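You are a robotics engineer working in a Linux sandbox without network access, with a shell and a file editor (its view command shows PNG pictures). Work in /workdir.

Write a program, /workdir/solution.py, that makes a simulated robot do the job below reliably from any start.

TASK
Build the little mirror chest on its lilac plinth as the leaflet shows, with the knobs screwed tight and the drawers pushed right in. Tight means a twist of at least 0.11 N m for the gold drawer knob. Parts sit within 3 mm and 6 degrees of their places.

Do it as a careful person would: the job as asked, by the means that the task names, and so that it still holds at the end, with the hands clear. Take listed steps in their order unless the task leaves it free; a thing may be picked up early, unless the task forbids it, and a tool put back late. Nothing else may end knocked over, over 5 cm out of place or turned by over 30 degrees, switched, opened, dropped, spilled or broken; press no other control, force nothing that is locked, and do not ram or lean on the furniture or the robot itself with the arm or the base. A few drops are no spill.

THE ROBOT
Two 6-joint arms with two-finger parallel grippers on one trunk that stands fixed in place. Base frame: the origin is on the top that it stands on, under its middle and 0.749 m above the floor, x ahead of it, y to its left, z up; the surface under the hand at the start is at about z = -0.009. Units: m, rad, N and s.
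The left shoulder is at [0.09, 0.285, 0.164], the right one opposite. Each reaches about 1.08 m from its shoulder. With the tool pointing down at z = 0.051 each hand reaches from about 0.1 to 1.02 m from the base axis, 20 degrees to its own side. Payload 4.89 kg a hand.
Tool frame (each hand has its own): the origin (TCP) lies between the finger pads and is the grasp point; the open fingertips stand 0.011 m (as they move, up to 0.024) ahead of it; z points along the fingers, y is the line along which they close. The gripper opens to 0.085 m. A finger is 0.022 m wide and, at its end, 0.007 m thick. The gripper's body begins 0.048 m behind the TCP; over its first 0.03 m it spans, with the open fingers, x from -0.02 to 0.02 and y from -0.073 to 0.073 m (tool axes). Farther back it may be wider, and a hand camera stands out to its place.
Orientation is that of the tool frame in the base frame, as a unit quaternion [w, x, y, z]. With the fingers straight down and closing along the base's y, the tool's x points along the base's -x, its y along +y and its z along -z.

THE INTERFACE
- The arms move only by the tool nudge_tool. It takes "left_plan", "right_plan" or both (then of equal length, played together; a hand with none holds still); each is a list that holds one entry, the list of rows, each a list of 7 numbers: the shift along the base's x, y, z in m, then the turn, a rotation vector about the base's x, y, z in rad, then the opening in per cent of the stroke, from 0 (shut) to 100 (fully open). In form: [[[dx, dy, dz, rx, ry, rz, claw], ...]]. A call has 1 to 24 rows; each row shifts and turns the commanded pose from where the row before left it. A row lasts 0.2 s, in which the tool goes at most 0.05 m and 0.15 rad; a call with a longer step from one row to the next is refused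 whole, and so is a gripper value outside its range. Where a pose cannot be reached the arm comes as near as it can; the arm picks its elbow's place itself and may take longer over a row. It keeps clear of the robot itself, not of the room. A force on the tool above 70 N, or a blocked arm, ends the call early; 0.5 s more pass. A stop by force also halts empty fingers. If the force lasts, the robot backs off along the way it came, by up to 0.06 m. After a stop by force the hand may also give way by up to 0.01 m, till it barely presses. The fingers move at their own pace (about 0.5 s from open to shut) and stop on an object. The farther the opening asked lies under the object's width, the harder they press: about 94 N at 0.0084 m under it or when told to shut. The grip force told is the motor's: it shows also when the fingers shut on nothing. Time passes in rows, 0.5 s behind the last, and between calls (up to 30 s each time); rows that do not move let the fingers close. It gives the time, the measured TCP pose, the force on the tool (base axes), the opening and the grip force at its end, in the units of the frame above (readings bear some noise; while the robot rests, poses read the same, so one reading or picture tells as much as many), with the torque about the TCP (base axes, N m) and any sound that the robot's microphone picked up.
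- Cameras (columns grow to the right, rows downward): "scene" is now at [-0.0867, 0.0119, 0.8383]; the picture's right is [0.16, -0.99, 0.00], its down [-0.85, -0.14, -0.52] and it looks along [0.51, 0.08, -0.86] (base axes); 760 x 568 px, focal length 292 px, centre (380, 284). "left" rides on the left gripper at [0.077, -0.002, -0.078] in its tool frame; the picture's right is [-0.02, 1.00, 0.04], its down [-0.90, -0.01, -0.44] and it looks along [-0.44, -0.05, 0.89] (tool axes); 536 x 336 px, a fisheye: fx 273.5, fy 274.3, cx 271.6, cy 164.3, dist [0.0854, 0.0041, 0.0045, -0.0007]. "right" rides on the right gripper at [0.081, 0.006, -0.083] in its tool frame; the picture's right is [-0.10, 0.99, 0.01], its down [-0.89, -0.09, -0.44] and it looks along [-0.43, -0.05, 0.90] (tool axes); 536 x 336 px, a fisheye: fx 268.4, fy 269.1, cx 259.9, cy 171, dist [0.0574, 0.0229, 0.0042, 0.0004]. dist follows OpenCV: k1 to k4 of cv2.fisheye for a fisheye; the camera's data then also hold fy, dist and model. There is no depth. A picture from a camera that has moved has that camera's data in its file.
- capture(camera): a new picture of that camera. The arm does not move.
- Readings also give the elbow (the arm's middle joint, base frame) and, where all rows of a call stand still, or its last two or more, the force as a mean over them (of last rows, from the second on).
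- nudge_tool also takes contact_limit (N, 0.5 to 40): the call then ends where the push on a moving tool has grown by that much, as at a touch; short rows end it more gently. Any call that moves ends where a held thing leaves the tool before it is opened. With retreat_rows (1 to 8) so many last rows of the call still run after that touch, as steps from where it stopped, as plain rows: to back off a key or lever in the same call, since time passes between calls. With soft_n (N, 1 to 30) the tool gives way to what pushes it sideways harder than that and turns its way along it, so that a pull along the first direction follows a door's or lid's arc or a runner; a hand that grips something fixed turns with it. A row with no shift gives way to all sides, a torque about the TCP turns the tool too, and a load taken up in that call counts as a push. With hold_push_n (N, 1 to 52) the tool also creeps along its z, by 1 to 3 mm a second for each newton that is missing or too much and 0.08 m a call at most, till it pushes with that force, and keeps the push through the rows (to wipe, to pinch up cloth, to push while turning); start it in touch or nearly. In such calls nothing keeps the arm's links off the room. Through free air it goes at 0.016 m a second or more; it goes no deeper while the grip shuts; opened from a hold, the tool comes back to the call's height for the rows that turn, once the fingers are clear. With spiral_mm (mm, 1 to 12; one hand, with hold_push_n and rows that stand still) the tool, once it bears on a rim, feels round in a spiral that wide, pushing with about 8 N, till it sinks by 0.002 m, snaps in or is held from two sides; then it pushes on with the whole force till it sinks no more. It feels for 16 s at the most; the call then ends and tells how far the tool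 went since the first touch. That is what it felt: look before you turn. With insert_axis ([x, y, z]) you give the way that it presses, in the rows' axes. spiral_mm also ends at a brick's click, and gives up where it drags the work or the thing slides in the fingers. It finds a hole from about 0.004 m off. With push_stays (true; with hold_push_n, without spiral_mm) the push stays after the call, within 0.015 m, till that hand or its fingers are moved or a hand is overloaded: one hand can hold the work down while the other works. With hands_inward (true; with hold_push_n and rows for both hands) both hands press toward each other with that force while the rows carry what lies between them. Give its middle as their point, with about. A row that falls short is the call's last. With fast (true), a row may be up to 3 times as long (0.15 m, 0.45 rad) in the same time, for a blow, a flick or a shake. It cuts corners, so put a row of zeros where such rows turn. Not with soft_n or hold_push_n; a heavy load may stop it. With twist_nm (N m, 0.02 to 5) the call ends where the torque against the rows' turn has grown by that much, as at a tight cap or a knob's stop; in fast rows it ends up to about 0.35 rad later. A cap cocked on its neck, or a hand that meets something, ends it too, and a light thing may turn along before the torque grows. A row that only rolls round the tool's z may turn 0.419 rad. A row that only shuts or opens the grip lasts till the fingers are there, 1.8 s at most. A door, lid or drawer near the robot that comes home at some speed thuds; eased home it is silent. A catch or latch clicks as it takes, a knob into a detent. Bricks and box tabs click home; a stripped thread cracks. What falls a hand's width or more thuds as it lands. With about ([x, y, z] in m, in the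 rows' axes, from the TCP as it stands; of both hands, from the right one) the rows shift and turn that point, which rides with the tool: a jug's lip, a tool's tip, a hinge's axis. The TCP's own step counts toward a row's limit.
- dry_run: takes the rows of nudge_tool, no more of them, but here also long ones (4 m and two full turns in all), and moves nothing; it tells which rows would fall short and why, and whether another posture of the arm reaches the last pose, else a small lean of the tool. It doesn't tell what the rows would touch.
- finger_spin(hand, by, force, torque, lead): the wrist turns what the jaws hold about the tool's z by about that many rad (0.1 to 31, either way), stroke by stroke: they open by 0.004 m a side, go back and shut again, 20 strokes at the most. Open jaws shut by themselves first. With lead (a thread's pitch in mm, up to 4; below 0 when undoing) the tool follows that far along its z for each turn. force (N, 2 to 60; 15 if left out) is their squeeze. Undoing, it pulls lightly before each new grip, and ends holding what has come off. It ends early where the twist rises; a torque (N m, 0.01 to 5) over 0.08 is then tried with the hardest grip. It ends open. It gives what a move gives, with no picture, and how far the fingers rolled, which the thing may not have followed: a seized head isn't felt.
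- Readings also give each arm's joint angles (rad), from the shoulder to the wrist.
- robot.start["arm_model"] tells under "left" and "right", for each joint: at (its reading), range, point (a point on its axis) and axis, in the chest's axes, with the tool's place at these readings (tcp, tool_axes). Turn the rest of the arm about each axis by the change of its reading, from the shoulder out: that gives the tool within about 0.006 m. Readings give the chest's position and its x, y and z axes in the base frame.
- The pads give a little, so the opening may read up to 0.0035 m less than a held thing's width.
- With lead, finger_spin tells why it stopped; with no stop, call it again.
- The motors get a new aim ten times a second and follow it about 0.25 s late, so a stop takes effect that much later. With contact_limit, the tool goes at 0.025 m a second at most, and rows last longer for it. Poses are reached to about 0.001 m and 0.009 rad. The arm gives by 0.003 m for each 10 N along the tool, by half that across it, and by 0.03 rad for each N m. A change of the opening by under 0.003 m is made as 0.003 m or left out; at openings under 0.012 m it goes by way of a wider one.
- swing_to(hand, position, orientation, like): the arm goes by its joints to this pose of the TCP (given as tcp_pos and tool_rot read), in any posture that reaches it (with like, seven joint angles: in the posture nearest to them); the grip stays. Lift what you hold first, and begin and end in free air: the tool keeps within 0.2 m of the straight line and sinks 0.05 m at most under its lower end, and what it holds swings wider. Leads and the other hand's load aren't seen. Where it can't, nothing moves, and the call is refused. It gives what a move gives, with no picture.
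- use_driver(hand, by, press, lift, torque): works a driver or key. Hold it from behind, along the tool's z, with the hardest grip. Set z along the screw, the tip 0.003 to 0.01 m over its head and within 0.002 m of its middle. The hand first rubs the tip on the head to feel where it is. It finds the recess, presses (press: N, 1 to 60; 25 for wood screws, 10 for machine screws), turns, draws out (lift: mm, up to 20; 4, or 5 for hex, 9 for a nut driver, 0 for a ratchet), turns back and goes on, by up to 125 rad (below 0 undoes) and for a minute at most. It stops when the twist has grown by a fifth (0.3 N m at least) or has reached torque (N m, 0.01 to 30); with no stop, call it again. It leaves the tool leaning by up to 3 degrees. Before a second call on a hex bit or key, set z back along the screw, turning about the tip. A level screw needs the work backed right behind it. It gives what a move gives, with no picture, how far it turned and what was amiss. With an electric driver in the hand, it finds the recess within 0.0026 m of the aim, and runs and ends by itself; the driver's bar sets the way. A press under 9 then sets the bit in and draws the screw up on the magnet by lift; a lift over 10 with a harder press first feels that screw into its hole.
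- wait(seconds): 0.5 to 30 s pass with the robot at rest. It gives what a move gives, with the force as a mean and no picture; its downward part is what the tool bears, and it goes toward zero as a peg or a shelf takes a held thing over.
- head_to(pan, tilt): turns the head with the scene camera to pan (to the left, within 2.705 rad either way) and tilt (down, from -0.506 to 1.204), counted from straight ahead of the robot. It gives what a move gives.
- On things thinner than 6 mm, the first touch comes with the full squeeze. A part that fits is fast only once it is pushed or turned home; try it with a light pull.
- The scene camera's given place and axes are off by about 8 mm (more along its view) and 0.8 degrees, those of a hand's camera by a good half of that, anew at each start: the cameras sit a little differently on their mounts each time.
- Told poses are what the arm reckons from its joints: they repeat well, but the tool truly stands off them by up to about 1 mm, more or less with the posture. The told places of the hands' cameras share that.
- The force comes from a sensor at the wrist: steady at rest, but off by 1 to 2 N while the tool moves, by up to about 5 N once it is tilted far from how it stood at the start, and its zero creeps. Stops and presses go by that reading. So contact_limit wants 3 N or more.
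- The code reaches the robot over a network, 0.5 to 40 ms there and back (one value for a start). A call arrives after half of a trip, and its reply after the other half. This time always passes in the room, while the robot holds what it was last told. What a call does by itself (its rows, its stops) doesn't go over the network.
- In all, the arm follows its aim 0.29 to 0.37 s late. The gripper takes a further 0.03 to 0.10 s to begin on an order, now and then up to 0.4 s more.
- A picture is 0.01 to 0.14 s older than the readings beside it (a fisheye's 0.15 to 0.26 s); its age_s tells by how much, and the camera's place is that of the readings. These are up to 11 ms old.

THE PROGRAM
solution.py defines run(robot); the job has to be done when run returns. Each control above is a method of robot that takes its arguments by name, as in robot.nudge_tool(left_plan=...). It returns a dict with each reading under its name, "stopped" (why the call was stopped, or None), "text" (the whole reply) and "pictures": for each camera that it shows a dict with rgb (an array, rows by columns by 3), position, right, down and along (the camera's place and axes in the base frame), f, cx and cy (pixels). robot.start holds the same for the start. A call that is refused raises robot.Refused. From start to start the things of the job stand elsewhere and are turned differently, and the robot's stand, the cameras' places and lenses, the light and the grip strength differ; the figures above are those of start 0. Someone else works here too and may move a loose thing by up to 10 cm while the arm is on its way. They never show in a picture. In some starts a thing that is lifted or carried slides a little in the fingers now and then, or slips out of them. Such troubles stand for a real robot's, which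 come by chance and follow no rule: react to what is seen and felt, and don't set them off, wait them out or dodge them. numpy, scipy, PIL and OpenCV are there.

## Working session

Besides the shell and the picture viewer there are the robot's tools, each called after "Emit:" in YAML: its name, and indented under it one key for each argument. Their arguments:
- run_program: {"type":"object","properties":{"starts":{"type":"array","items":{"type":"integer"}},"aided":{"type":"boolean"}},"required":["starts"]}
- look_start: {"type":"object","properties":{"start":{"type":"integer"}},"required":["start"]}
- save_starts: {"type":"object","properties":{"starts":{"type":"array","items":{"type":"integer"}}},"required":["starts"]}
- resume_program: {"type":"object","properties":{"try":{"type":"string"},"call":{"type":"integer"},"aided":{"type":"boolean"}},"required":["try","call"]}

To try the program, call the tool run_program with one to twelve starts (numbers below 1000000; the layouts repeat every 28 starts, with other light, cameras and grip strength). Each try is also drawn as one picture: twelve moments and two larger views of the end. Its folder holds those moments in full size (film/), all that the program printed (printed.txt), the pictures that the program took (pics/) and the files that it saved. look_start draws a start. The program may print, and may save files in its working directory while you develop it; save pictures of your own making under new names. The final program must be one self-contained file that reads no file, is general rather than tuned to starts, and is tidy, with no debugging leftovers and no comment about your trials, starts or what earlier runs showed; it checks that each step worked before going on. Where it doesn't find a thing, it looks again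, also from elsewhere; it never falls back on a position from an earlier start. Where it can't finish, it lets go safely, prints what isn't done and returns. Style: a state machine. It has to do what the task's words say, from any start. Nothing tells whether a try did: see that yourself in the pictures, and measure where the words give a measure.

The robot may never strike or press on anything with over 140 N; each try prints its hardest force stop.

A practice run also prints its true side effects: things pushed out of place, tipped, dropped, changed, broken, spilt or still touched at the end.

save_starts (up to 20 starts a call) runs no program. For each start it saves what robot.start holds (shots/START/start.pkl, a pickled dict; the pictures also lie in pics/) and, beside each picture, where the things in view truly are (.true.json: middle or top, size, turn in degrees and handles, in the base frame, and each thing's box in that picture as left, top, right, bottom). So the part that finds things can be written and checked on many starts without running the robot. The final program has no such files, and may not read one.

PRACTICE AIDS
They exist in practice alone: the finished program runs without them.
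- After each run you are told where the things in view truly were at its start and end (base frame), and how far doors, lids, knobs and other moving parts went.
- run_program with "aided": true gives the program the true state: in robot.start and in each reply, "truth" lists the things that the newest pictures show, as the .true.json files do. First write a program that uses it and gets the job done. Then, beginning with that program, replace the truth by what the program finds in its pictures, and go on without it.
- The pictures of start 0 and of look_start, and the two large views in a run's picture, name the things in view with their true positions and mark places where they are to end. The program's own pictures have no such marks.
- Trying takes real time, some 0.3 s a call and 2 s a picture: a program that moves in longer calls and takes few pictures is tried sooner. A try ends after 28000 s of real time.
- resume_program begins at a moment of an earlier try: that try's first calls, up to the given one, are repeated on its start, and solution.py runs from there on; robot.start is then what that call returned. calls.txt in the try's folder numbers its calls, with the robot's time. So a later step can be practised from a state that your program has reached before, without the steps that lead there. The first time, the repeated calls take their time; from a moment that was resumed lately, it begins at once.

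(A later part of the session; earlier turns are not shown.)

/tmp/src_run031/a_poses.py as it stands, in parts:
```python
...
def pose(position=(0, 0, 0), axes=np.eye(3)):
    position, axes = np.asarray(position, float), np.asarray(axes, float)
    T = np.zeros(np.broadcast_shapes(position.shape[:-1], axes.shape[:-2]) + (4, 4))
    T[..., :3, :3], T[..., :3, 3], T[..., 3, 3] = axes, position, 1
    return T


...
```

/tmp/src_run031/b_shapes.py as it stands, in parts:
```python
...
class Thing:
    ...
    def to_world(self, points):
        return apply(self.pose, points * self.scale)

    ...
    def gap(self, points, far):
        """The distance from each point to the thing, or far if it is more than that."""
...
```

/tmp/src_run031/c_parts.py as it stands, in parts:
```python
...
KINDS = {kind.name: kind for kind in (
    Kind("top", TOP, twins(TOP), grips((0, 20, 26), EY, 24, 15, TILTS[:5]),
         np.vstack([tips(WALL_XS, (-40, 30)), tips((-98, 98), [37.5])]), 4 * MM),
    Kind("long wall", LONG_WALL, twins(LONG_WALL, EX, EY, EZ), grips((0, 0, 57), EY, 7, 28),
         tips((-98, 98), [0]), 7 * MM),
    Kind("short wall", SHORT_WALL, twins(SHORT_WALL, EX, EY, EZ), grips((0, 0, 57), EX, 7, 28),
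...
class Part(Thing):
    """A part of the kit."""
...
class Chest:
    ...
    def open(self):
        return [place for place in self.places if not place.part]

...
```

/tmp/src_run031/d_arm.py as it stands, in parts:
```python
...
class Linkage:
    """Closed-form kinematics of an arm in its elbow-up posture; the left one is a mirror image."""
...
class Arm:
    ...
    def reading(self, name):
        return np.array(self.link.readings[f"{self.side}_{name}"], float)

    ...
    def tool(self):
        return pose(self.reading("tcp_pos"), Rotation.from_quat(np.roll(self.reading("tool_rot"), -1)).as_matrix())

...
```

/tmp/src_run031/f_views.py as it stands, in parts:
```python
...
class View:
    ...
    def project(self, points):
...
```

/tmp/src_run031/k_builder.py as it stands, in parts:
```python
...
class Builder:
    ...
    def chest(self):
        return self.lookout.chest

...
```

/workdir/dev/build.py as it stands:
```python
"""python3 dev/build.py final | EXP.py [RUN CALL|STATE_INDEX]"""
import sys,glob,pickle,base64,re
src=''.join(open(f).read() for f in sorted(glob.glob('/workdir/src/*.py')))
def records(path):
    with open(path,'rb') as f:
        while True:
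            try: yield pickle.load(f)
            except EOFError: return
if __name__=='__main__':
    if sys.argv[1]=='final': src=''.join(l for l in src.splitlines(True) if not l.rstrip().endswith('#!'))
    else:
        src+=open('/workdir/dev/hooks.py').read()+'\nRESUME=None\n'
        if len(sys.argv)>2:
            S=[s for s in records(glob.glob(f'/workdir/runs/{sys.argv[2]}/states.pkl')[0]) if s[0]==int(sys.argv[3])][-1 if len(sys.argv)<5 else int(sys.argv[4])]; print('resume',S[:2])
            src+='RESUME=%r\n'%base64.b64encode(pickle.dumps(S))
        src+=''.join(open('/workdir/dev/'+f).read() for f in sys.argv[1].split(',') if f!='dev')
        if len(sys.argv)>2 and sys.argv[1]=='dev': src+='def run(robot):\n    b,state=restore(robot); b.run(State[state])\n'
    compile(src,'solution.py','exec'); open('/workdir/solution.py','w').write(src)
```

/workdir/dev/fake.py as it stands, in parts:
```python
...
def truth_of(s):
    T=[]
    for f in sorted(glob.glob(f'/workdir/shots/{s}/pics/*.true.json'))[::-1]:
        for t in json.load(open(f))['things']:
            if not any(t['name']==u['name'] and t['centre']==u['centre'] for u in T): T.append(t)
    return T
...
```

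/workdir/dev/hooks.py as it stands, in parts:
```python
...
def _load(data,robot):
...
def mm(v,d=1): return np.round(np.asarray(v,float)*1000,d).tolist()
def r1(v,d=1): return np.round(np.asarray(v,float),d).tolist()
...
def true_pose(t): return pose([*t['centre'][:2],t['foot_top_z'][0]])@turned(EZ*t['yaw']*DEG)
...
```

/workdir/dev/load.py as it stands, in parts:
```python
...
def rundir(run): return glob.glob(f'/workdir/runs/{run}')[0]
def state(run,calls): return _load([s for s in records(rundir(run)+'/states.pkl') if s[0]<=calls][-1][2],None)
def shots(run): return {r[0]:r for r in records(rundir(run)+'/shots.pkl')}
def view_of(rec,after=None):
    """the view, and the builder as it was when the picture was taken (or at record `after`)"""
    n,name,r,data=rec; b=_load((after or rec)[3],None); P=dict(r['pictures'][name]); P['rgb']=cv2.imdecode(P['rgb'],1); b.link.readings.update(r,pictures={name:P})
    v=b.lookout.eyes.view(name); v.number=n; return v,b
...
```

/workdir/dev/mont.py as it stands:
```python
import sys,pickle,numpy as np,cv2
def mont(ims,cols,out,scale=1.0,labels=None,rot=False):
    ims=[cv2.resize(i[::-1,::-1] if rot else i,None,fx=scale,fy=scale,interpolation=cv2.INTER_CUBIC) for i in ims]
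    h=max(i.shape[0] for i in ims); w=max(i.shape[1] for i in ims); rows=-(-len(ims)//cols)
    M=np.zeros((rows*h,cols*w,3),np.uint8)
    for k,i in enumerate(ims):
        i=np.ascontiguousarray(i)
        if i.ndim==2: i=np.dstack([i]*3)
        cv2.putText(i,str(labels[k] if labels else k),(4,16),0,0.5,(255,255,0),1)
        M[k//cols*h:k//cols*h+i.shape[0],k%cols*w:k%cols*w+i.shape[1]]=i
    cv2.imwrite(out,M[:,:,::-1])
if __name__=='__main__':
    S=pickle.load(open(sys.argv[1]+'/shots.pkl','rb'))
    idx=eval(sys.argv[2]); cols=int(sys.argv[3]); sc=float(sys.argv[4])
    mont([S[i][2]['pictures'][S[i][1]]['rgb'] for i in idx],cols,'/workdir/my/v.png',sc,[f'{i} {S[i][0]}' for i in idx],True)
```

```bash
cd /workdir; cat src/g_search.py; grep -v "said: TOUCH\|said: hardest" runs/031_start26/log.txt | grep "confirm\|found\|TROUBLE" | cut -c1-150 | head -24; python3 - <<'E'
import cv2
a=cv2.imread('/workdir/shots/26/pics/000_scene.png'); print(a.shape); cv2.imwrite('/workdir/my/v.png',a)
E
```

```text
# ------------------------------------------------------------------ finding things

def blueness(colours):
    """How much bluer than red colours are. The kit, but for its knobs, is bluer than the desk."""
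    return np.log((colours[..., 2] + 0.004) / (colours[..., 0] + 0.004))


def is_lilac(colours):
    red, green, blue = np.moveaxis(np.log(colours + 0.004), -1, 0)
    return (red + blue - 2 * green > 0.45) & (blue - green > 0.25)


def level_grid(low, high, height, cell):
    x, y = np.meshgrid(np.arange(low[0], high[0], cell), np.arange(low[1], high[1], cell), indexing="ij")
    return np.stack([x, y, np.full(x.shape, height)], -1)


def find_room(view, height):
    """The room's corner and the leaflet on its stand, from where the desk's wood ends."""
    cell = 4 * MM
    grid = level_grid((-0.1, -0.7), (1.0, 0.95), height, cell)
    tone = ndimage.gaussian_filter(blueness(view.colours(grid)), 1)
    wood = np.median(tone[norm(grid[..., :2] - [0.25, 0]) < 0.3])
    slope = np.stack([*np.gradient(tone), 0 * tone], -1)
    rim = (norm(slope) > 0.04) & (ndimage.minimum_filter(tone, 7) < wood + 0.4)
    rim[rim] = view.shows(grid[rim])
    beyond = np.roll(ndimage.minimum_filter1d(tone, 25, 0), -15, 0)
    slope[..., 0] *= (beyond > np.roll(tone, 2, 0) + 0.1) | (slope[..., 0] < slope[..., 1])
    points, slope = grid[rim], slope[rim] / (norm(slope[rim])[:, None] + 0.05)

    def border(angle, near, far, share):
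        """The strength and the distance of the outermost strong border across that direction."""
        way = heading(angle)
        votes, steps = np.histogram(points @ way, np.arange(near, far, cell), weights=(slope @ way).clip(0) ** 4)
        votes = ndimage.gaussian_filter1d(votes, 1)
        k = np.flatnonzero((votes >= share * votes.max()) & (votes == ndimage.maximum_filter1d(votes, 15)))[-1]
        return votes[k], steps[k] + cell / 2

    angles = np.arange(-16, 16, 0.4) * DEG
    walls = np.array([[border(angle + turn, 0.45, 1.0, 0.35) for turn in (0, np.pi / 2)] for angle in angles])
    k = walls[..., 0].sum(1).argmax()
    feet = np.array([border(angle, walls[k, 0, 1] - 0.32, walls[k, 0, 1] - 0.12, 1) for angle in angles])
    j = feet[:, 0].argmax()
    if min(*walls[k, :, 0], feet[j, 0]) < 8:
        raise Trouble("the desk's edges were not seen")
    corner = Thing(CORNER, turned(angles[k] * EZ) @ pose((*walls[k, :, 1], height)))
    return corner, find_leaflet(view, turned(angles[j] * EZ) @ pose((feet[j, 1], 0, height)))


def find_leaflet(view, foot):
    """The leaflet that leans back from the y axis of the given frame."""
    face = foot @ turned(EY * LEAFLET_LEAN)
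    grid = level_grid((0.01, -0.5), (0.11, 0.5), 0, 4 * MM)[..., ::-1]
    colours = view.colours(apply(face, grid))
    tone = np.where(is_lilac(colours), np.percentile(blueness(colours), 20), blueness(colours))
    steps = ndimage.gaussian_filter1d(np.percentile(tone, 70, 0), 1.5, order=1)
    ys = grid[0, :, 1] / MM
    scores = np.outer(steps.clip(0), -steps) * (np.abs(ys - ys[:, None] - 430) < 70)
    right, left = ys[list(np.unravel_index(scores.argmax(), scores.shape))]
    return Thing(Shape([box("wall", (-13, 200), (right - 8, left + 8), (-20, 0.8 * (left - right)))], None), face)


def outline_map(views, grid, order):
    """How the colour changes across a level grid, as complex numbers of up to unit length.

    With order 1 they point to the bluer side. With order 2 any change counts, and their angle is
    doubled, so that its sign does not matter.
    """
    coarse = grid[2::5, 2::5]
    field, total = np.zeros(grid.shape[:2], complex), 0.3
    for view in views:
        rays = coarse - view.eye
        weight = view.shows(coarse.reshape(-1, 3)).reshape(rays.shape[:2]) * unit(rays)[..., 2] ** 2 / norm(rays)
        weight = cv2.resize(ndimage.minimum_filter(weight, 3), grid.shape[1::-1])
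        total = total + weight
        for part in ndimage.find_objects((weight > 0).astype(int)):
            colours = view.colours(grid[part])
            layers = blueness(colours)[..., None] if order == 1 else np.log(colours + 0.004)
            along_x, along_y = np.gradient(layers, axis=(0, 1))
            slope = ((along_x + 1j * along_y) ** order).mean(2)
            field[part] += weight[part] * slope / (np.abs(slope) + 0.08 ** order)
    return field / total


def likely_spots(views, half, height, region, order=1, is_round=False):
    """How much the outline of a level face with these half sizes stands out, and where; best first."""
    cell = np.clip(half.min() / 8, 1.8 * MM, 3.5 * MM)
    reach = cell * (round(norm(half) / cell) + 3)
    grid = level_grid(region[0] - reach, region[1] + reach, height, cell)
    field = outline_map(views, grid, order).astype(np.complex64)
    patch = level_grid([-reach] * 2, [reach + cell / 2] * 2, 0, cell)
    yaws = np.arange(0, np.pi, np.pi if is_round else min(3 * cell / norm(half), 0.3) / order)
    scores = []
    for yaw in yaws:
        own = np.abs(apply(turned(-yaw * EZ), patch)[..., :2])
        depth = (half[0] - norm(own) if is_round else (half - own).min(2)) / cell
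        along_x, along_y = np.gradient(depth)
        rim = (along_x + 1j * along_y) ** order * np.exp(-0.5 * order * depth ** 2)
        rim /= np.abs(rim).sum()
        scores.append(cv2.filter2D(field.real, -1, rim.real) + cv2.filter2D(field.imag, -1, rim.imag))
    best, yaw = np.max(scores, 0), yaws[np.argmax(scores, 0)]
    peaks = np.argwhere((best == ndimage.maximum_filter(best, round(half.min() / cell) + 5)) & (best > 0.12))
    return [(best[i, j], pose(grid[i, j]) @ turned(yaw[i, j] * EZ)) for i, j in peaks[np.argsort(-best[tuple(peaks.T)])]]


def seen_share(thing, view, others):
    points = thing.to_world(thing.shape.edge_points[::7])
    return view.shows(points, [other for other in others if other is not thing]).mean()


def best_views(thing, views, others, count=3):
    merits = [seen_share(thing, view, others) / norm(view.eye - thing.middle) for view in views]
    return [views[k] for k in np.argsort(merits)[::-1][:count] if merits[k] >= 0.4 * max(merits)]


def colour_share(thing, views, others):
    """The share of the thing's visible surface that has a colour it may have, in the view with least glare."""
    points, names, shares = thing.to_world(thing.shape.face_points), thing.shape.face_colours, [0]
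    for view in views:
        colours = view.colours(points)
        lilac, blue = is_lilac(colours), blueness(colours)
        fitting = np.select([np.isin(names, ("lilac", "pink")), names == "gold", names == "white", names == "mirror"],
                            [lilac, blue < -0.5, ~lilac & (blue > -0.8), True], ~lilac)
        shares.append(share(fitting[view.shows(points, dict.fromkeys([thing, *others]))]))
    return max(shares)


def likeness(thing, views, others):
    """How well the thing's edges agree with the views, from 0 to about 1."""
    return share(edge_support([thing], views, others)) / thing.shape.clarity


def groove_support(post, view, others):
    """How surely the view shows both lips of a post's groove; in between if it can't tell."""
    edges = view.edges(post, others, 2)
    x, y, _ = post.to_own(edges.points).T / MM
    lips = [on_edge(edges)[np.hypot(x - 8, y - side) < 1.2] for side in (-3.1, 3.1)]
    ahead, aside, _ = post.to_own(view.eye)
    return min(map(np.mean, lips)) if min(map(len, lips)) > 8 and ahead > abs(aside) else 0.4


def around(point, reach):
    """The square region of the desk around a point."""
    return point[:2] + np.array([[-reach], [reach]])


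def overlaps(thing, others, depth, beneath=False):
    """Whether the thing, or if asked the room beneath it, reaches that deep into one of the others."""
    points = thing.to_world(np.vstack([thing.shape.face_points[::5], thing.shape.middles[0]]))
    if beneath:
        points = np.vstack([points * [1, 1, share] for share in (1, 0.6, 0.2)])
    return any(other.gap(points, 0.1).min() < -depth or other.shape is thing.shape and norm(other.middle - thing.middle) < 6 * MM
               for other in others if other is not thing)


def guesses(models, views, desk, region, order=1):
    """Copies of a group of things, set where the outline of the first one's main block shows, with a score for each.

    The models lie square to the axes, as they would on a desk at height zero.
    """
    first = models[0].shape.solids[0]
    corners = models[0].to_world(np.array([first.low, first.high]))
    lid, half = np.r_[corners.mean(0)[:2], corners[:, 2].max()], np.ptp(corners, axis=0)[:2] / 2
    is_round = first.round and np.isclose(*half)
    for score, spot in likely_spots(views, half, desk.height + lid[2], region, 2 if is_round else order, is_round)[:60]:
        things = [model.placed(spot @ pose(-lid) @ model.pose) for model in models]
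        if not overlaps(things[0], desk.things + desk.fixtures, 3 * MM):
            yield score, things


def pin_down(things, views, others, slacks=(slack(8, 8, 1),)):
    """Fit a group of things every way round that has a like outline; tells how well they then agree with the views."""
    first, near = things[0], best_views(things[0], views, others)
    sides = np.sort(first.shape.halves[0][np.abs(first.pose[2, :3]) < 0.7])
    moves = spins(first.to_world(first.shape.middles[0]), 4 if sides[-1] < 1.4 * sides[0] else 2)
    seen = locate(things, near, others, slacks, moves=moves)
    return seen / first.shape.clarity * colour_share(first, near, [*things, *others])


def sightings(models, views, desk, region, tries, freedom=slack(8, 8, 1)):
    """Some guesses where a group of things stands, fitted and scored; best first."""
    found = [(pin_down(things, views, desk.things, [freedom]), things[0])
             for _, things in itertools.islice(guesses(models, views, desk, region), tries)]
    return sorted(found, key=lambda pair: -pair[0])


class EdgeField:
    """The edges in the space above a region that could be those of a missing part.

    Each cell holds a matrix A, such that d A d tells how well an edge along d agrees with the views there.
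    """

    CELL = 2.5 * MM

    def __init__(self, model, views, desk, region):
        self.model, self.desk = model, desk
        heights = desk.height + np.arange(0, 0.14, self.CELL)
        self.grid = np.stack([level_grid(*region, height, self.CELL) for height in heights], 2)
        agreement, coloured = (sum(each) / len(views) for each in zip(*map(self.evidence, views)))
        self.cells = agreement * coloured[..., None, None] ** 2
        for thing in desk.things + desk.fixtures:
            self.blank(thing, 2 * MM if thing in desk.things else 8 * MM)

    def blank(self, thing, margin):
        self.cells *= ((thing.gap(self.grid, 0.02) - margin) / (5 * MM)).clip(0, 1)[..., None, None]

    def evidence(self, view):
        """One view's share of the matrices, and where it shows a colour that the part may have."""
        blue, light = blueness(view.image), view.image.mean(2)
        coloured = ((blue > np.percentile(blue, 25) + 0.4) & (light > 0.6 * np.median(light))
                    & (is_lilac(view.image) == (self.model.shape.colours[0] == "lilac")))
        explained, known = np.zeros_like(coloured), self.desk.things
        explained[tuple(np.rint(gather_edges(known, [view], known, 1).pixels).astype(int).T[::-1])] = True
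        layers = np.dstack([cv2.GaussianBlur(np.log(view.image + 0.004), None, 0.8),
                            ~ndimage.maximum_filter(explained, 5, mode="constant", cval=True),
                            ndimage.maximum_filter(ndimage.minimum_filter(coloured, 3), 9)])
        samples = view.sample(layers, view.project(self.grid))
        slopes = np.stack(np.gradient(samples[..., :3], axis=(0, 1, 2)), -1)
        rays = unit(self.grid - view.eye).astype(np.float32)[..., None]
        strength = (slopes ** 2).sum((-1, -2), keepdims=True)
        agreement = strength * (np.eye(3, dtype=np.float32) - rays * rays.swapaxes(-1, -2)) - 2 * slopes.swapaxes(-1, -2) @ slopes
        return agreement * samples[..., 3:].prod(-1)[..., None, None] / (strength + 0.02), samples[..., 4]

    def scores(self, poses, points, ways):
        """How well these points and directions of a thing's edges agree with the views, for each of its poses."""
        points, ways = apply(poses, points), ways @ poses[:, :3, :3].swapaxes(1, 2)
        index = np.rint((points - self.grid[0, 0, 0]) / self.CELL).astype(int)
        inside = index.clip(0, np.array(self.grid.shape[:3]) - 1)
        agreement = np.einsum("pni,pnij,pnj->pn", ways, self.cells[tuple(np.moveaxis(inside, 2, 0))], ways)
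        sunk = (self.desk.height - self.CELL - points[..., 2].min(1)).clip(0)
        return (agreement * (index == inside).all(2) / (1 - 0.65 * ways[..., 2] ** 2)).mean(1) - 20 * sunk

    def guesses(self, count):
        """Copies of a part in the poses that agree best. Its edges are laid at random along strong
        ones, and the best of these poses are improved by small steps and by quarter turns.
        The next call looks elsewhere."""
        chance, model, shape = self.desk.chance, self.model, self.model.shape
        centre = pose(shape.middles[0] * model.scale)
        points, ways = shape.edge_points * model.scale - centre[:3, 3], shape.edge_ways
        strong = np.argsort((self.cells ** 2).sum((-1, -2)), None)[-4000:]
        directions = np.linalg.eigh(self.cells.reshape(-1, 3, 3)[strong])[1][..., 2]
        seeds, own = chance.integers(len(strong), size=60000), chance.integers(len(points), size=60000)
        poses = (facing(self.grid.reshape(-1, 3)[strong[seeds]], chance.normal(size=(len(seeds), 3)), directions[seeds])
                 @ inverse(facing(points, shape.edge_faces[:, 0], ways * chance.choice((-1, 1), (len(ways), 1))))[own])
        few = chance.permutation(len(points))[:120]
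        poses = poses[np.argsort(-self.scores(poses, points[few[:40]], ways[few[:40]]))]
        for kept, step in ((400, 3), (200, 2), (100, 0), (100, 2), (100, 1), (100, 0), (100, 1), (100, 0.6)):
            steps = chance.normal(size=(24, 6)) * step * MM / np.repeat([1.5, shape.radius], 3)
            trials = poses[:kept, None] @ np.array([pose(), *(moved(steps) if step else QUARTER_TURNS)])
            scores = self.scores(trials.reshape(-1, 4, 4), points[few], ways[few]).reshape(kept, -1)
            poses = trials[np.arange(kept), scores.argmax(1)][np.argsort(-scores.max(1))]
        found = []
        for where in poses @ inverse(centre):
            if all(np.dot((200, 5), apart(where, other.pose @ model.twins)).min() > 1.5 for other in found):
                found.append(model.placed(where))
        self.blank(found[0], 6 * MM)
        return found[:count]


def tumbled_guesses(model, views, desk, region):
    """Copies of a part, any way up, where the views of a small region suggest one."""
    if model.shape is not KNOB and np.ptp(region, axis=0).max() < 0.4:
        field = EdgeField(model, views, desk, region)
        for _ in range(4):
            yield from field.guesses(4)


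def resting_guesses(model, views, desk, region):
    """Copies of a part that lie on one of their faces, on the desk or on top of other things."""
    ranked = sorted(((score * colour_share(part, views, desk.things), part)
                     for rest in model.rests for rise in (0, 8, 16, 28, 42, 58, 72)
                     for score, (part,) in itertools.islice(
                         guesses([model.placed(pose(EZ * rise * MM) @ rest)], views, desk, region, 2), 5)
                     if rise == 0 or overlaps(part, desk.things, -8 * MM)), key=lambda pair: -pair[0])
    for _, part in ranked[:14]:
        pin_down([part], views, desk.things, [slack(6, 8, 6, 14)])
        yield part


def rating(part, views, desk, moves=(pose(),)):
    """Fit a part that may lie any way up; tells how likely it then is to be there, from 0 to about 1."""
    locate([part], views, desk.things, [slack(2, 2, 2, 2), slack(5, 12, 5, 15)], moves=moves, enough=0.85)
    core = part.to_world(0.8 * part.shape.face_points + 0.2 * part.shape.middles[0])
    if np.any([thing.gap(core, 0.01) < 0 for thing in desk.without(part).things + desk.fixtures], 0).mean() > 0.15:
        return 0.0
    shown = min(1, max(seen_share(part, view, desk.things) for view in views) / 0.8)
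    return likeness(part, views, desk.things) * colour_share(part, views, desk.things) * shown


def fallen_sightings(model, views, desk, region):
    """Some guesses where a part has fallen, fitted and rated; best first."""
    found = []
    for part in itertools.chain(*(source(model, views, desk, region) for source in (tumbled_guesses, resting_guesses))):
        found.append((rating(part, views, desk), part))
        if found[-1][0] > 0.72:
            break
    return sorted(found, key=lambda pair: -pair[0])
  108 #88 found top []
  108 #88 found drawer [(0.86, [350.0, -294.0]), (0.83, [331.0, -148.0]), (0.7, [301.0, -227.0]), (0.3, [157.0, -345.0]), (0.28, [155.0, 449.0]), (0.2
  108 #88 found rail [(0.91, [396.0, -16.0]), (0.32, [661.0, 270.0]), (0.29, [630.0, 330.0])]
  108 #88 found knob [(1.13, [233.0, -357.0]), (0.96, [137.0, -148.0]), (0.91, [156.0, -199.0]), (0.55, [680.0, 289.0])]
  148 #95 TROUBLE the left arm was stopped on its way: stopped in row 7 (left hand): the arm was blocked; the commanded pose is now the measured one
  184 #131 found top []
  233 #147 confirm top [227.0, 50.0, 14.0] 0.35 0.0 [226.0, 52.0, 7.0] [0.09, -0.01, -1.0]
  233 #147 TROUBLE not found: top
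  566 #365 found top []
  616 #381 confirm top [196.0, 82.0, 132.0] 0.09 0.35 [268.0, 71.0, 51.0] [-0.0, -1.0, 0.01]
  616 #381 TROUBLE not found: top
  679 #417 found top []
  715 #421 TROUBLE the left arm was stopped on its way: stopped in row 8 (left hand): the arm was blocked (forearm on something outside); the commande
  750 #457 found top []
  750 #457 TROUBLE not found: top
  813 #493 found top []
  813 #493 TROUBLE not found: top
  876 #529 found top []
  924 #542 TROUBLE the left arm was stopped on its way: stopped in row 7 (left hand): the arm was blocked (forearm on something outside); the commande
  924 #543 TROUBLE the left arm was stopped on its way: stopped in row 2 (left hand): the arm was blocked (forearm on something outside); the commande
  958 #579 found top []
  958 #579 TROUBLE not found: top
 1022 #615 found top []
 1072 #631 confirm top [231.0, 34.0, 80.0] 0.15 0.13 [295.0, 70.0, 98.0] [-1.0, 0.03, -0.01]
(568, 760, 3)
```

View /workdir/my/v.png

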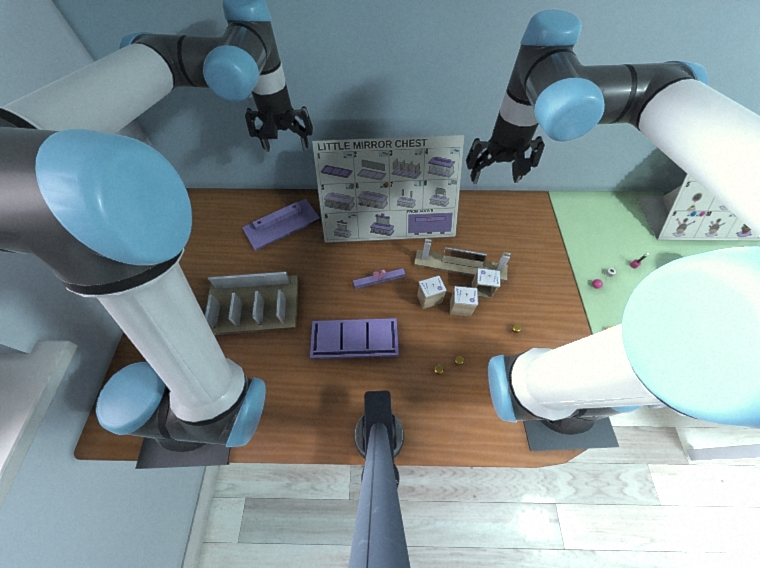

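```bash
cd /workdir/dev; cat > /tmp/a.py <<'E'
exec(open('/workdir/dev/load.py').read().split("if __name__")[0])
for c in (95,421,542,543):
    b=_load([s for s in records(rundir('031_start26')+'/states.pkl') if s[0]==c][0][2],None)
    d=b.desk; a=d.arms[0]; S=a.spheres
    print(c,'q',r1(a.joints,2),'tcp',mm(a.tool[:3,3],0),'z',r1(a.tool[:3,2],2),'elbow',mm(a.reading('elbow'),0))
    print('   lower',mm(S[15],0),mm(S[22],0),'wrist',mm(S[23],0),mm(S[26],0))
    print('   gaps',[ (round(float((t.gap(S,.3)-Linkage.RADII)[4:].min())*1000),int((t.gap(S,.3)-Linkage.RADII)[4:].argmin()+4)) for t in d.fixtures[3:]])
L=d.fixtures[4]; print('leaflet',mm(L.pose[:3,3],0),mm(L.shape.low,0),mm(L.shape.high,0),r1(L.pose[:3,:3],2)); C=d.fixtures[3]; print('corner',mm(C.pose[:3,3],0),r1(C.pose[:2,0],2))
T=truth_of(26); print([ (t['centre'],t['size'],t['yaw']) for t in T if 'leaf' in t['name']])
t=[t for t in T if 'chest top' in t['name']][0]; p=Part(KINDS['top'],true_pose(t),b.chest.scale)
print('top gap',mm(L.gap(p.to_world(p.shape.face_points),.1).min()))
E
python3 /tmp/a.py; grep -h "^ *9[4-6]\b" ../runs/031_start26/calls.txt | cut -c1-300
```

```text
95 q [-0.44, 0.12, 1.96, 2.07, 0.86, 1.7] tcp [628.0, 367.0, 210.0] z [0.27, -0.59, -0.76] elbow [109.0, 436.0, 586.0]
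   lower [143.0, 452.0, 565.0] [384.0, 566.0, 416.0] wrist [415.0, 589.0, 395.0] [509.0, 485.0, 394.0]
   gaps [(43, 23), (235, 4)]
421 q [-0.45, 0.2, 2.05, 2.06, 0.85, 1.63] tcp [597.0, 351.0, 138.0] z [0.16, -0.66, -0.74] elbow [139.0, 450.0, 581.0]
   lower [170.0, 465.0, 553.0] [384.0, 569.0, 362.0] wrist [412.0, 590.0, 335.0] [505.0, 486.0, 327.0]
   gaps [(42, 23), (235, 4)]
542 q [-0.33, 0.37, 1.68, 1.66, 1.03, 1.81] tcp [633.0, 343.0, 149.0] z [-0.14, -0.59, -0.79] elbow [209.0, 464.0, 560.0]
   lower [246.0, 476.0, 539.0] [502.0, 564.0, 399.0] wrist [536.0, 583.0, 378.0] [614.0, 468.0, 363.0]
   gaps [(42, 23), (214, 31)]
543 q [-0.33, 0.36, 1.69, 1.66, 1.04, 1.8] tcp [627.0, 344.0, 152.0] z [-0.14, -0.59, -0.8] elbow [203.0, 462.0, 562.0]
   lower [240.0, 475.0, 542.0] [496.0, 563.0, 402.0] wrist [530.0, 583.0, 382.0] [609.0, 468.0, 367.0]
   gaps [(43, 23), (216, 31)]
leaflet [558.0, 8.0, -4.0] [-13.0, -296.0, -20.0] [200.0, 160.0, 352.0] [[0.87, -0.01, 0.5], [0.01, 1.0, 0.01], [-0.5, 0.0, 0.87]]
corner [823.0, 679.0, -4.0] [1.0, -0.06]
[]
top gap -8.2
94 146.7 s capture
95 148.5 s nudge_tool
96 151.7 s nudge_tool
```

View /workdir/runs/031_start26/film.png

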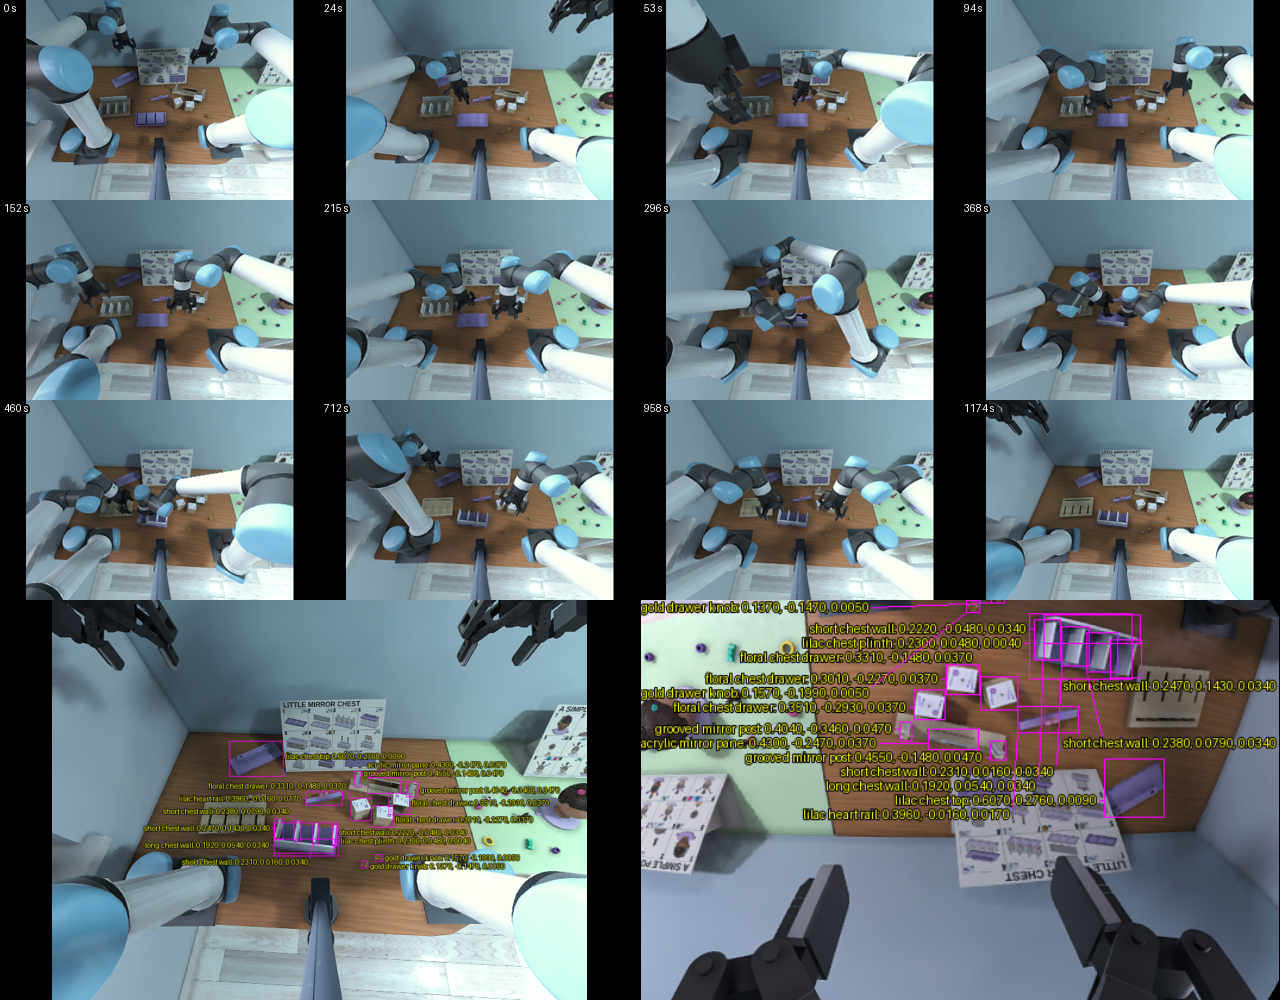

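```bash
cd /workdir/dev; cat > /tmp/a.py <<'E'
exec(open('/workdir/dev/load.py').read().split("if __name__")[0])
S=shots('031_start26'); keys=sorted(S); b=state('031_start26',95); C=b.desk.fixtures[3]
sc=[k for k in keys if S[k][1]=='scene'][0]
ims=[]
cands=[k for k in keys if S[k][1]=='left' and 51<k<100]
pick=sorted(cands,key=lambda k:-S[k][2]['left_tcp_pos'][1])[:3]
for k in [sc]+pick:
    v,_=view_of(S[k],S[cands[0]])
    im=np.ascontiguousarray(v.picture['rgb'])
    pts=np.array([C.to_world(np.array([x,0,0])) for x in np.arange(-1,0,.02)]+[C.to_world(np.array([0,y,0])) for y in np.arange(-1,0,.02)]+[C.to_world(np.array([0,0,z])) for z in np.arange(0,.7,.02)])
    for u in v.project(pts):
        if np.isfinite(u).all() and abs(u).max()<2000: cv2.circle(im,tuple(int(x) for x in u),1,(0,255,0),-1)
    if k==sc:
        for p in ([.415,.644,.395],[.412,.645,.335],[.536,.638,.378]):
            cv2.circle(im,tuple(int(x) for x in v.project(np.array([p]))[0]),3,(255,0,0),-1)
        im=im[:336,:536]
    ims.append(im)
mont(ims,2,'my/v.png',1.0,[sc]+pick,False)
E
python3 /tmp/a.py
```

```text
(no output)
```

View /workdir/my/v.png

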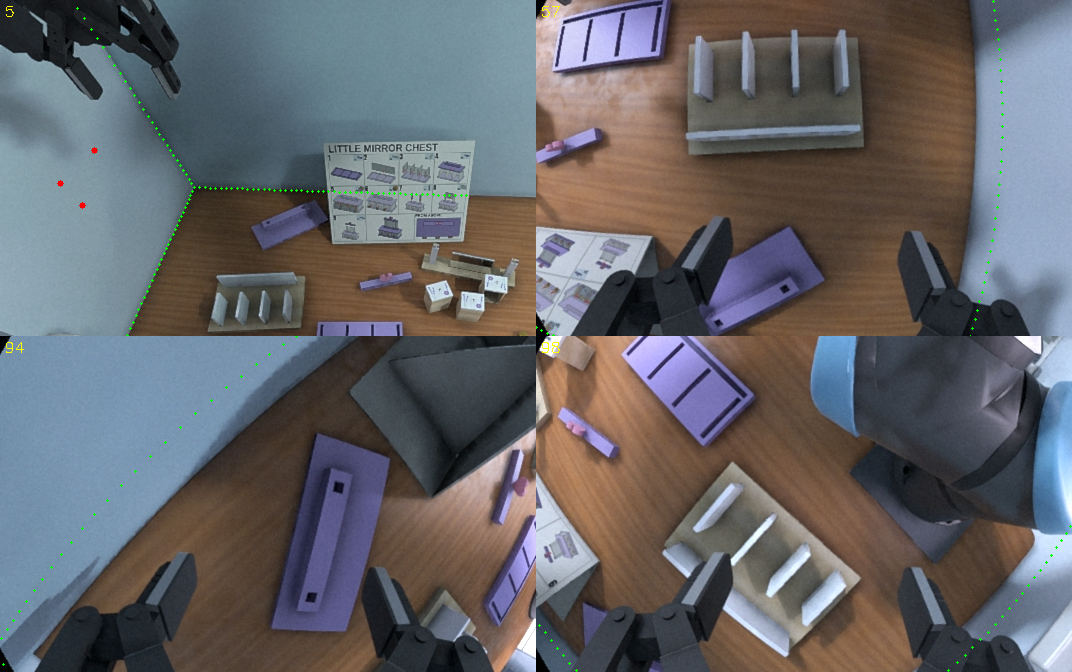

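```bash
cd /workdir; cat src/f_views.py
```

```text
# ------------------------------------------------------------------ pictures and edge fitting

Edges = namedtuple("Edges", "points pixels normals gains swells contrast")


class Camera:
    """The corrections to what the robot tells about one of its cameras."""

    DOUBT = np.array([5 * MM, 5 * MM, 8 * MM] + [0.7 * DEG] * 3 + [0.007, 0.005, 2, 2])

    def __init__(self):
        self.correct(np.zeros(10))

    def correct(self, values):
        self.mount, (self.zoom, self.bulge), self.slip = moved(values[:6]), values[6:8], values[8:]


class View:
    """One picture, with the hands (things), arms (spheres) and held part that stood in its way."""

    SAMPLES_PER_PIXEL, GAMMA = 2, 2.2

    def __init__(self, picture, camera, hands, spheres):
        self.picture, self.camera, self.hands, self.spheres, self.held = picture, camera, hands, spheres, {}
        self.image = (np.asarray(picture["rgb"], np.float32) / 255) ** self.GAMMA
        self.told = facing(picture["position"], picture["down"], picture["along"])

    @property
    def pose(self):
        return self.told @ self.camera.mount

    @property
    def eye(self):
        return self.pose[:3, 3]

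    def project(self, points):
        data, camera, where = self.picture, self.camera, self.pose
        own = (points - where[:3, 3]) @ where[:3, :3]
        angle = np.minimum(np.arctan2(norm(own[..., :2]), own[..., 2]), 1.5)
        if data.get("dist") is None:
            radius = np.tan(angle)
        else:
            radius = angle * np.polyval([*data["dist"][::-1], 1], angle ** 2)
        radius = (radius + camera.bulge * angle ** 3) * (1 + camera.zoom)
        focal = [data["f"], data.get("fy", data["f"])]
        return unit(own[..., :2]) * radius[..., None] * focal + [data["cx"], data["cy"]] + camera.slip - 0.5

    def shows(self, points, things=()):
        """Whether each point lies in the picture with nothing in front of it."""
        pixels, eye = self.project(points), self.eye
        shown = ((pixels > 3) & (pixels < np.array(self.image.shape[1::-1]) - 4)).all(1)
        rays, centres = points[shown] - eye, self.spheres - eye
        depths = unit(rays) @ centres.T
        crossed = (dot(centres, centres) - depths ** 2 < np.tile(Linkage.RADII, 2) ** 2)
        shown[shown] = ~(crossed & (depths > 0) & (depths < norm(rays)[:, None])).any(1)
        for thing in [*things, *self.hands]:
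            if shown.any():
                shown[shown] = ~self.held.get(thing, thing).hides(eye, points[shown])
        return shown

    @staticmethod
    def sample(image, pixels, smooth=cv2.INTER_LINEAR):
        if not len(pixels):
            return np.zeros(pixels.shape[:-1] + image.shape[2:])
        flat = pixels.reshape(len(pixels), -1, 2).astype(np.float32)
        values = cv2.remap(image, flat, None, smooth, borderMode=cv2.BORDER_REPLICATE)
        return values.reshape(pixels.shape[:-1] + image.shape[2:])

    def colours(self, points):
        return self.sample(self.image, self.project(points))

    def edges(self, thing, others, reach):
        """The visible edge points of a thing, and the contrast on a line of pixels across each.

        gains tell by how many pixels along that line a point moves for a shift in space, swells
        by how many it does if the thing looks thicker all round.
        """
        points, outside, ways, out = thing.shape.outline(thing.to_own(self.eye))
        shown = self.shows(thing.to_world(outside), [thing, *(other for other in others if other is not thing)])
        points, ways = thing.to_world(points[shown]), ways[shown] @ thing.pose[:3, :3].T
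        pixels = self.project(points)
        slopes = (self.project(points[:, None] + 1e-5 * np.eye(3)) - pixels[:, None]) / 1e-5
        along = unit(np.einsum("nij,ni->nj", slopes, ways))
        normals = along[:, ::-1] * [-1, 1]
        k = self.SAMPLES_PER_PIXEL
        offsets = np.arange(-reach * k - 1, reach * k + 2) / k
        grid = (pixels[:, None, None] + offsets[:, None, None] * normals[:, None, None]
                + np.arange(-2, 3)[:, None] * along[:, None, None])
        profile = self.sample(self.image, grid, cv2.INTER_CUBIC).mean(2)
        level = ndimage.maximum_filter1d(profile.mean(2), 6 * k + 1)[:, 1:-1].clip(0.003)
        contrast = norm(profile[:, 2:] - profile[:, :-2]) / (0.025 * np.sqrt(level) + 0.08 * level)
        gains = np.einsum("nij,nj->ni", slopes, normals)
        swells = np.sign(dot(gains, out[shown] @ thing.pose[:3, :3].T)) * norm(gains)
        return Edges(points, pixels, normals, gains, swells, contrast)


def nearest_peaks(contrast):
    """For each line of contrast: the offset in pixels of the likeliest edge, and a weight for it."""
    before, middle, after = contrast[:, :-2], contrast[:, 1:-1], contrast[:, 2:]
    peak = (middle >= before) & (middle > after)
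    half = (middle.shape[1] - 1) / 2
    offsets = np.arange(-half, half + 1) + peak * (after - before) / np.maximum(4 * middle - 2 * (after + before), 1e-9)
    merit = peak * middle / (middle + 1) * np.exp(-1.4 * (offsets / (half + 1)) ** 2)
    best = (np.arange(len(merit)), merit.argmax(1))
    strength = (middle * peak)[best]
    return offsets[best] / View.SAMPLES_PER_PIXEL, strength ** 2 / (strength ** 2 + 1)


def gather_edges(things, views, others, reach):
    if not views:
        raise Trouble("no camera could be brought into place")
    others = list(dict.fromkeys([*things, *others]))
    return Edges(*map(np.concatenate, zip(*(view.edges(thing, others, reach) for view in views for thing in things))))


def on_edge(edges):
    offsets, weights = nearest_peaks(edges.contrast)
    return weights * (np.abs(offsets) < np.maximum(0.8, 0.5 * MM * norm(edges.gains)))


def edge_support(things, views, others):
    """For each visible edge point, how surely the views show an edge there."""
    return on_edge(gather_edges(things, views, others, 2))


def best_step(gains, contrast):
    """Search the steps that stay within the unit box for the one that puts most points on edges."""
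    rng = np.random.default_rng(0)
    some = rng.permutation(len(gains))[:300]
    gains, merit = gains[some] * View.SAMPLES_PER_PIXEL, contrast[some] / (contrast[some] + 1.5)
    steps = rng.uniform(-1, 1, (5000, 6)) * rng.uniform(0.3, 1.3, (5000, 1)).clip(0, 1)
    pixel = 1 / np.maximum(np.sqrt((gains ** 2).mean(0)), 8)
    for blur, kept in ((3, 60), (2, 20), (1, 6), (0.5, 1)):
        columns = np.rint(steps @ gains.T + merit.shape[1] // 2).astype(int).clip(0, merit.shape[1] - 1)
        scores = ndimage.gaussian_filter1d(merit, blur)[np.arange(len(merit)), columns].mean(1)
        best = steps[np.argsort(0.01 * dot(steps, steps) - scores)[:kept]]
        steps = np.vstack([best, np.repeat(best, 900 // kept, 0) + rng.normal(size=(900, 6)) * blur * pixel * 0.7])
    return best[0]


def fit(things, views, others, slack, frame=None):
    """Move the things as one till their edges lie on those in the views; gives their edge support.

    slack is how far they may shift and turn along the axes of the frame (level, at the first
    one's middle, if left out).
    """
    frame = pose(things[0].middle) if frame is None else frame
    starts, state = [thing.pose for thing in things], np.zeros(7)

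    def measure(reach):
        shifted = frame @ moved(state[:6] * slack)
        for thing, start in zip(things, starts):
            thing.pose = shifted @ inverse(frame) @ start
        edges = gather_edges(things, views, others, reach)
        levers = np.cross(edges.points - shifted[:3, 3], edges.gains)
        gains = np.c_[edges.gains @ frame[:3, :3], levers @ frame[:3, :3]] * slack
        return np.c_[gains, edges.swells * MM], edges

    gains, _ = measure(1)
    if len(gains) < 12:
        return np.zeros(0)
    reach = min(45, round(np.abs(gains[:, :6]).sum(1).max()) + 2)
    if reach > 4:
        gains, edges = measure(reach)
        state[:6] = best_step(gains[:, :6], edges.contrast)
    for reach in (3, 2, 2):
        gains, edges = measure(reach)
        offsets, weights = nearest_peaks(edges.contrast)
        step = np.zeros(7)
        for width in reach * np.array([1, 0.5, 0.35, 0.3]):
            weighted = gains.T * weights / (1 + ((offsets - gains @ step) / width) ** 2) ** 2
            step = np.linalg.solve(weighted @ gains + 6 * np.eye(7), weighted @ offsets - 6 * state)
        state[:6] += step[:6]
    return on_edge(measure(2)[1])


def share(support):
    return float(support.sum() / max(len(support), 12))


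def locate(things, views, others, slacks, frame=None, moves=(pose(),), enough=0.74):
    """Fit the things after each of the moves, with ever more slack till enough of their edges are seen.

    They are left where they explain most edges. Tells the share of their edges that was seen there.
    """
    start, results = things[0].pose, []
    for k, freedom in enumerate(slacks):
        for move in moves:
            move_all(things, move @ start @ inverse(things[0].pose))
            support = fit(things, views, others, freedom, frame)
            results.append(((support - 0.45 - 0.03 * k).sum(), share(support), things[0].pose))
        _, seen, best = max(results, key=lambda result: result[0])
        if seen > enough:
            break
    move_all(things, best @ inverse(things[0].pose))
    return seen


def spins(point, count):
    """Evenly spread turns about the upright through a point."""
    return [turned(EZ * 2 * np.pi * k / count, point) for k in range(count)]


def slack(shift, turn, rise=0.5, lean=0.15):
    """The slack (mm, degrees) of something that stands on a level surface."""
    return np.array([shift, shift, rise, 0, 0, 0]) * MM + np.array([0, 0, 0, lean, lean, turn]) * DEG


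def calibrate(plinth, views):
    """Adjust the cameras and the plinth's pose and scale till all views agree about the plinth.

    Tells the error that is left in each view, in pixels.
    """
    cameras = list(dict.fromkeys(view.camera for view in views))
    start, scale = plinth.pose, plinth.scale
    doubt = np.r_[slack(30, 10, 15, 0.05), 0.05, np.tile(np.r_[Camera.DOUBT, slack(0.5, 0.1, 0.5, 0.1)], len(cameras))]

    def adopt(state):
        """Apply the state; gives the plinth as each camera's arm reckons it."""
        values = state * doubt
        plinth.pose, plinth.scale = start @ moved(values[:6]), scale * (1 + values[6])
        seen = {}
        for camera, own in zip(cameras, values[7:].reshape(-1, 16)):
            camera.correct(own[:10])
            seen[camera] = Thing(PLINTH, plinth.pose @ moved(own[10:]), plinth.scale)
        return seen

    def sighting(view, freedom):
        alone = Thing(PLINTH, plinth.pose, plinth.scale)
        fit([alone], [view], (), freedom, facing(alone.middle, view.pose[:3, 1], alone.middle - view.eye))
        edges = view.edges(alone, (), 2)
        offsets, weights = nearest_peaks(edges.contrast)
        targets = edges.pixels + offsets[:, None] * edges.normals
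        return alone.to_own(edges.points), targets, edges.normals, weights / (1 + (offsets / 0.6) ** 2)

    def misses(state):
        seen = adopt(state)
        return [dot(view.project(seen[view.camera].to_world(points)) - targets, normals)
                for view, (points, targets, normals, _) in zip(views, sightings)]

    state = np.zeros(len(doubt))
    for freedom, widths in ((slack(16, 4, 20, 1), (20, 5, 2, 1)), (slack(2, 0.5, 3, 0.5), (1, 0.7, 0.7))):
        sightings = [sighting(view, freedom) for view in views]
        weights = np.concatenate([weights for *_, weights in sightings])
        for width in widths:
            now = np.concatenate(misses(state))
            gains = np.array([np.concatenate(misses(state + 1e-4 * e)) - now for e in np.eye(len(state))]) / 1e-4
            weighted = gains * weights / (1 + (now / width) ** 2) ** 2
            state -= np.linalg.solve(weighted @ gains.T + np.eye(len(state)), weighted @ now + state)
        errors = [np.median(np.abs(miss)) if len(miss) else 0.0 for miss in misses(state)]
    return np.array(errors)


class Eyes:
    """The scene camera and the two hand cameras."""

    def __init__(self, link, arms):
        self.link, self.arms = link, arms
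        self.cameras = {name: Camera() for name in (*SIDES, "scene")}
        self.mounts = {arm: inverse(arm.tool) @ self.view(arm.side).told for arm in arms}

    def view(self, name):
        hands = [Thing(Shape(finger_solids(arm.width), None), arm.tool) if arm.side == name
                 else hand_at(arm.tool, arm.width) for arm in self.arms]
        spheres = np.vstack([arm.spheres for arm in self.arms])
        return View(self.link.readings["pictures"][name], self.cameras[name], hands, spheres)

    def look(self, name):
        self.link.call("wait", seconds=0.5)
        self.link.call("capture", camera=name)
        return self.view(name)

    def aiming(self, arm, point, distance, roll, tilt=0, lean=0, right=0, down=0):
        """The tool pose in which the hand's camera sees the point so far right of and below its
        axis. The tool is rolled, and tilted toward lean, from the arm's bearing (all in degrees)."""
        x, y = (point - arm.linkage.base)[:2]
        roll, lean = np.arctan2(y, x) + arm.linkage.mirror[1] * np.array([roll, lean]) * DEG
        tool = facing((0, 0, 0), heading(roll + np.pi / 2), -np.cos(tilt * DEG) * EZ - np.sin(tilt * DEG) * heading(lean))
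        ray = unit([np.tan(right * DEG), np.tan(down * DEG), 1])
        return pose(point - apply(tool @ self.mounts[arm], distance * ray)) @ tool
```

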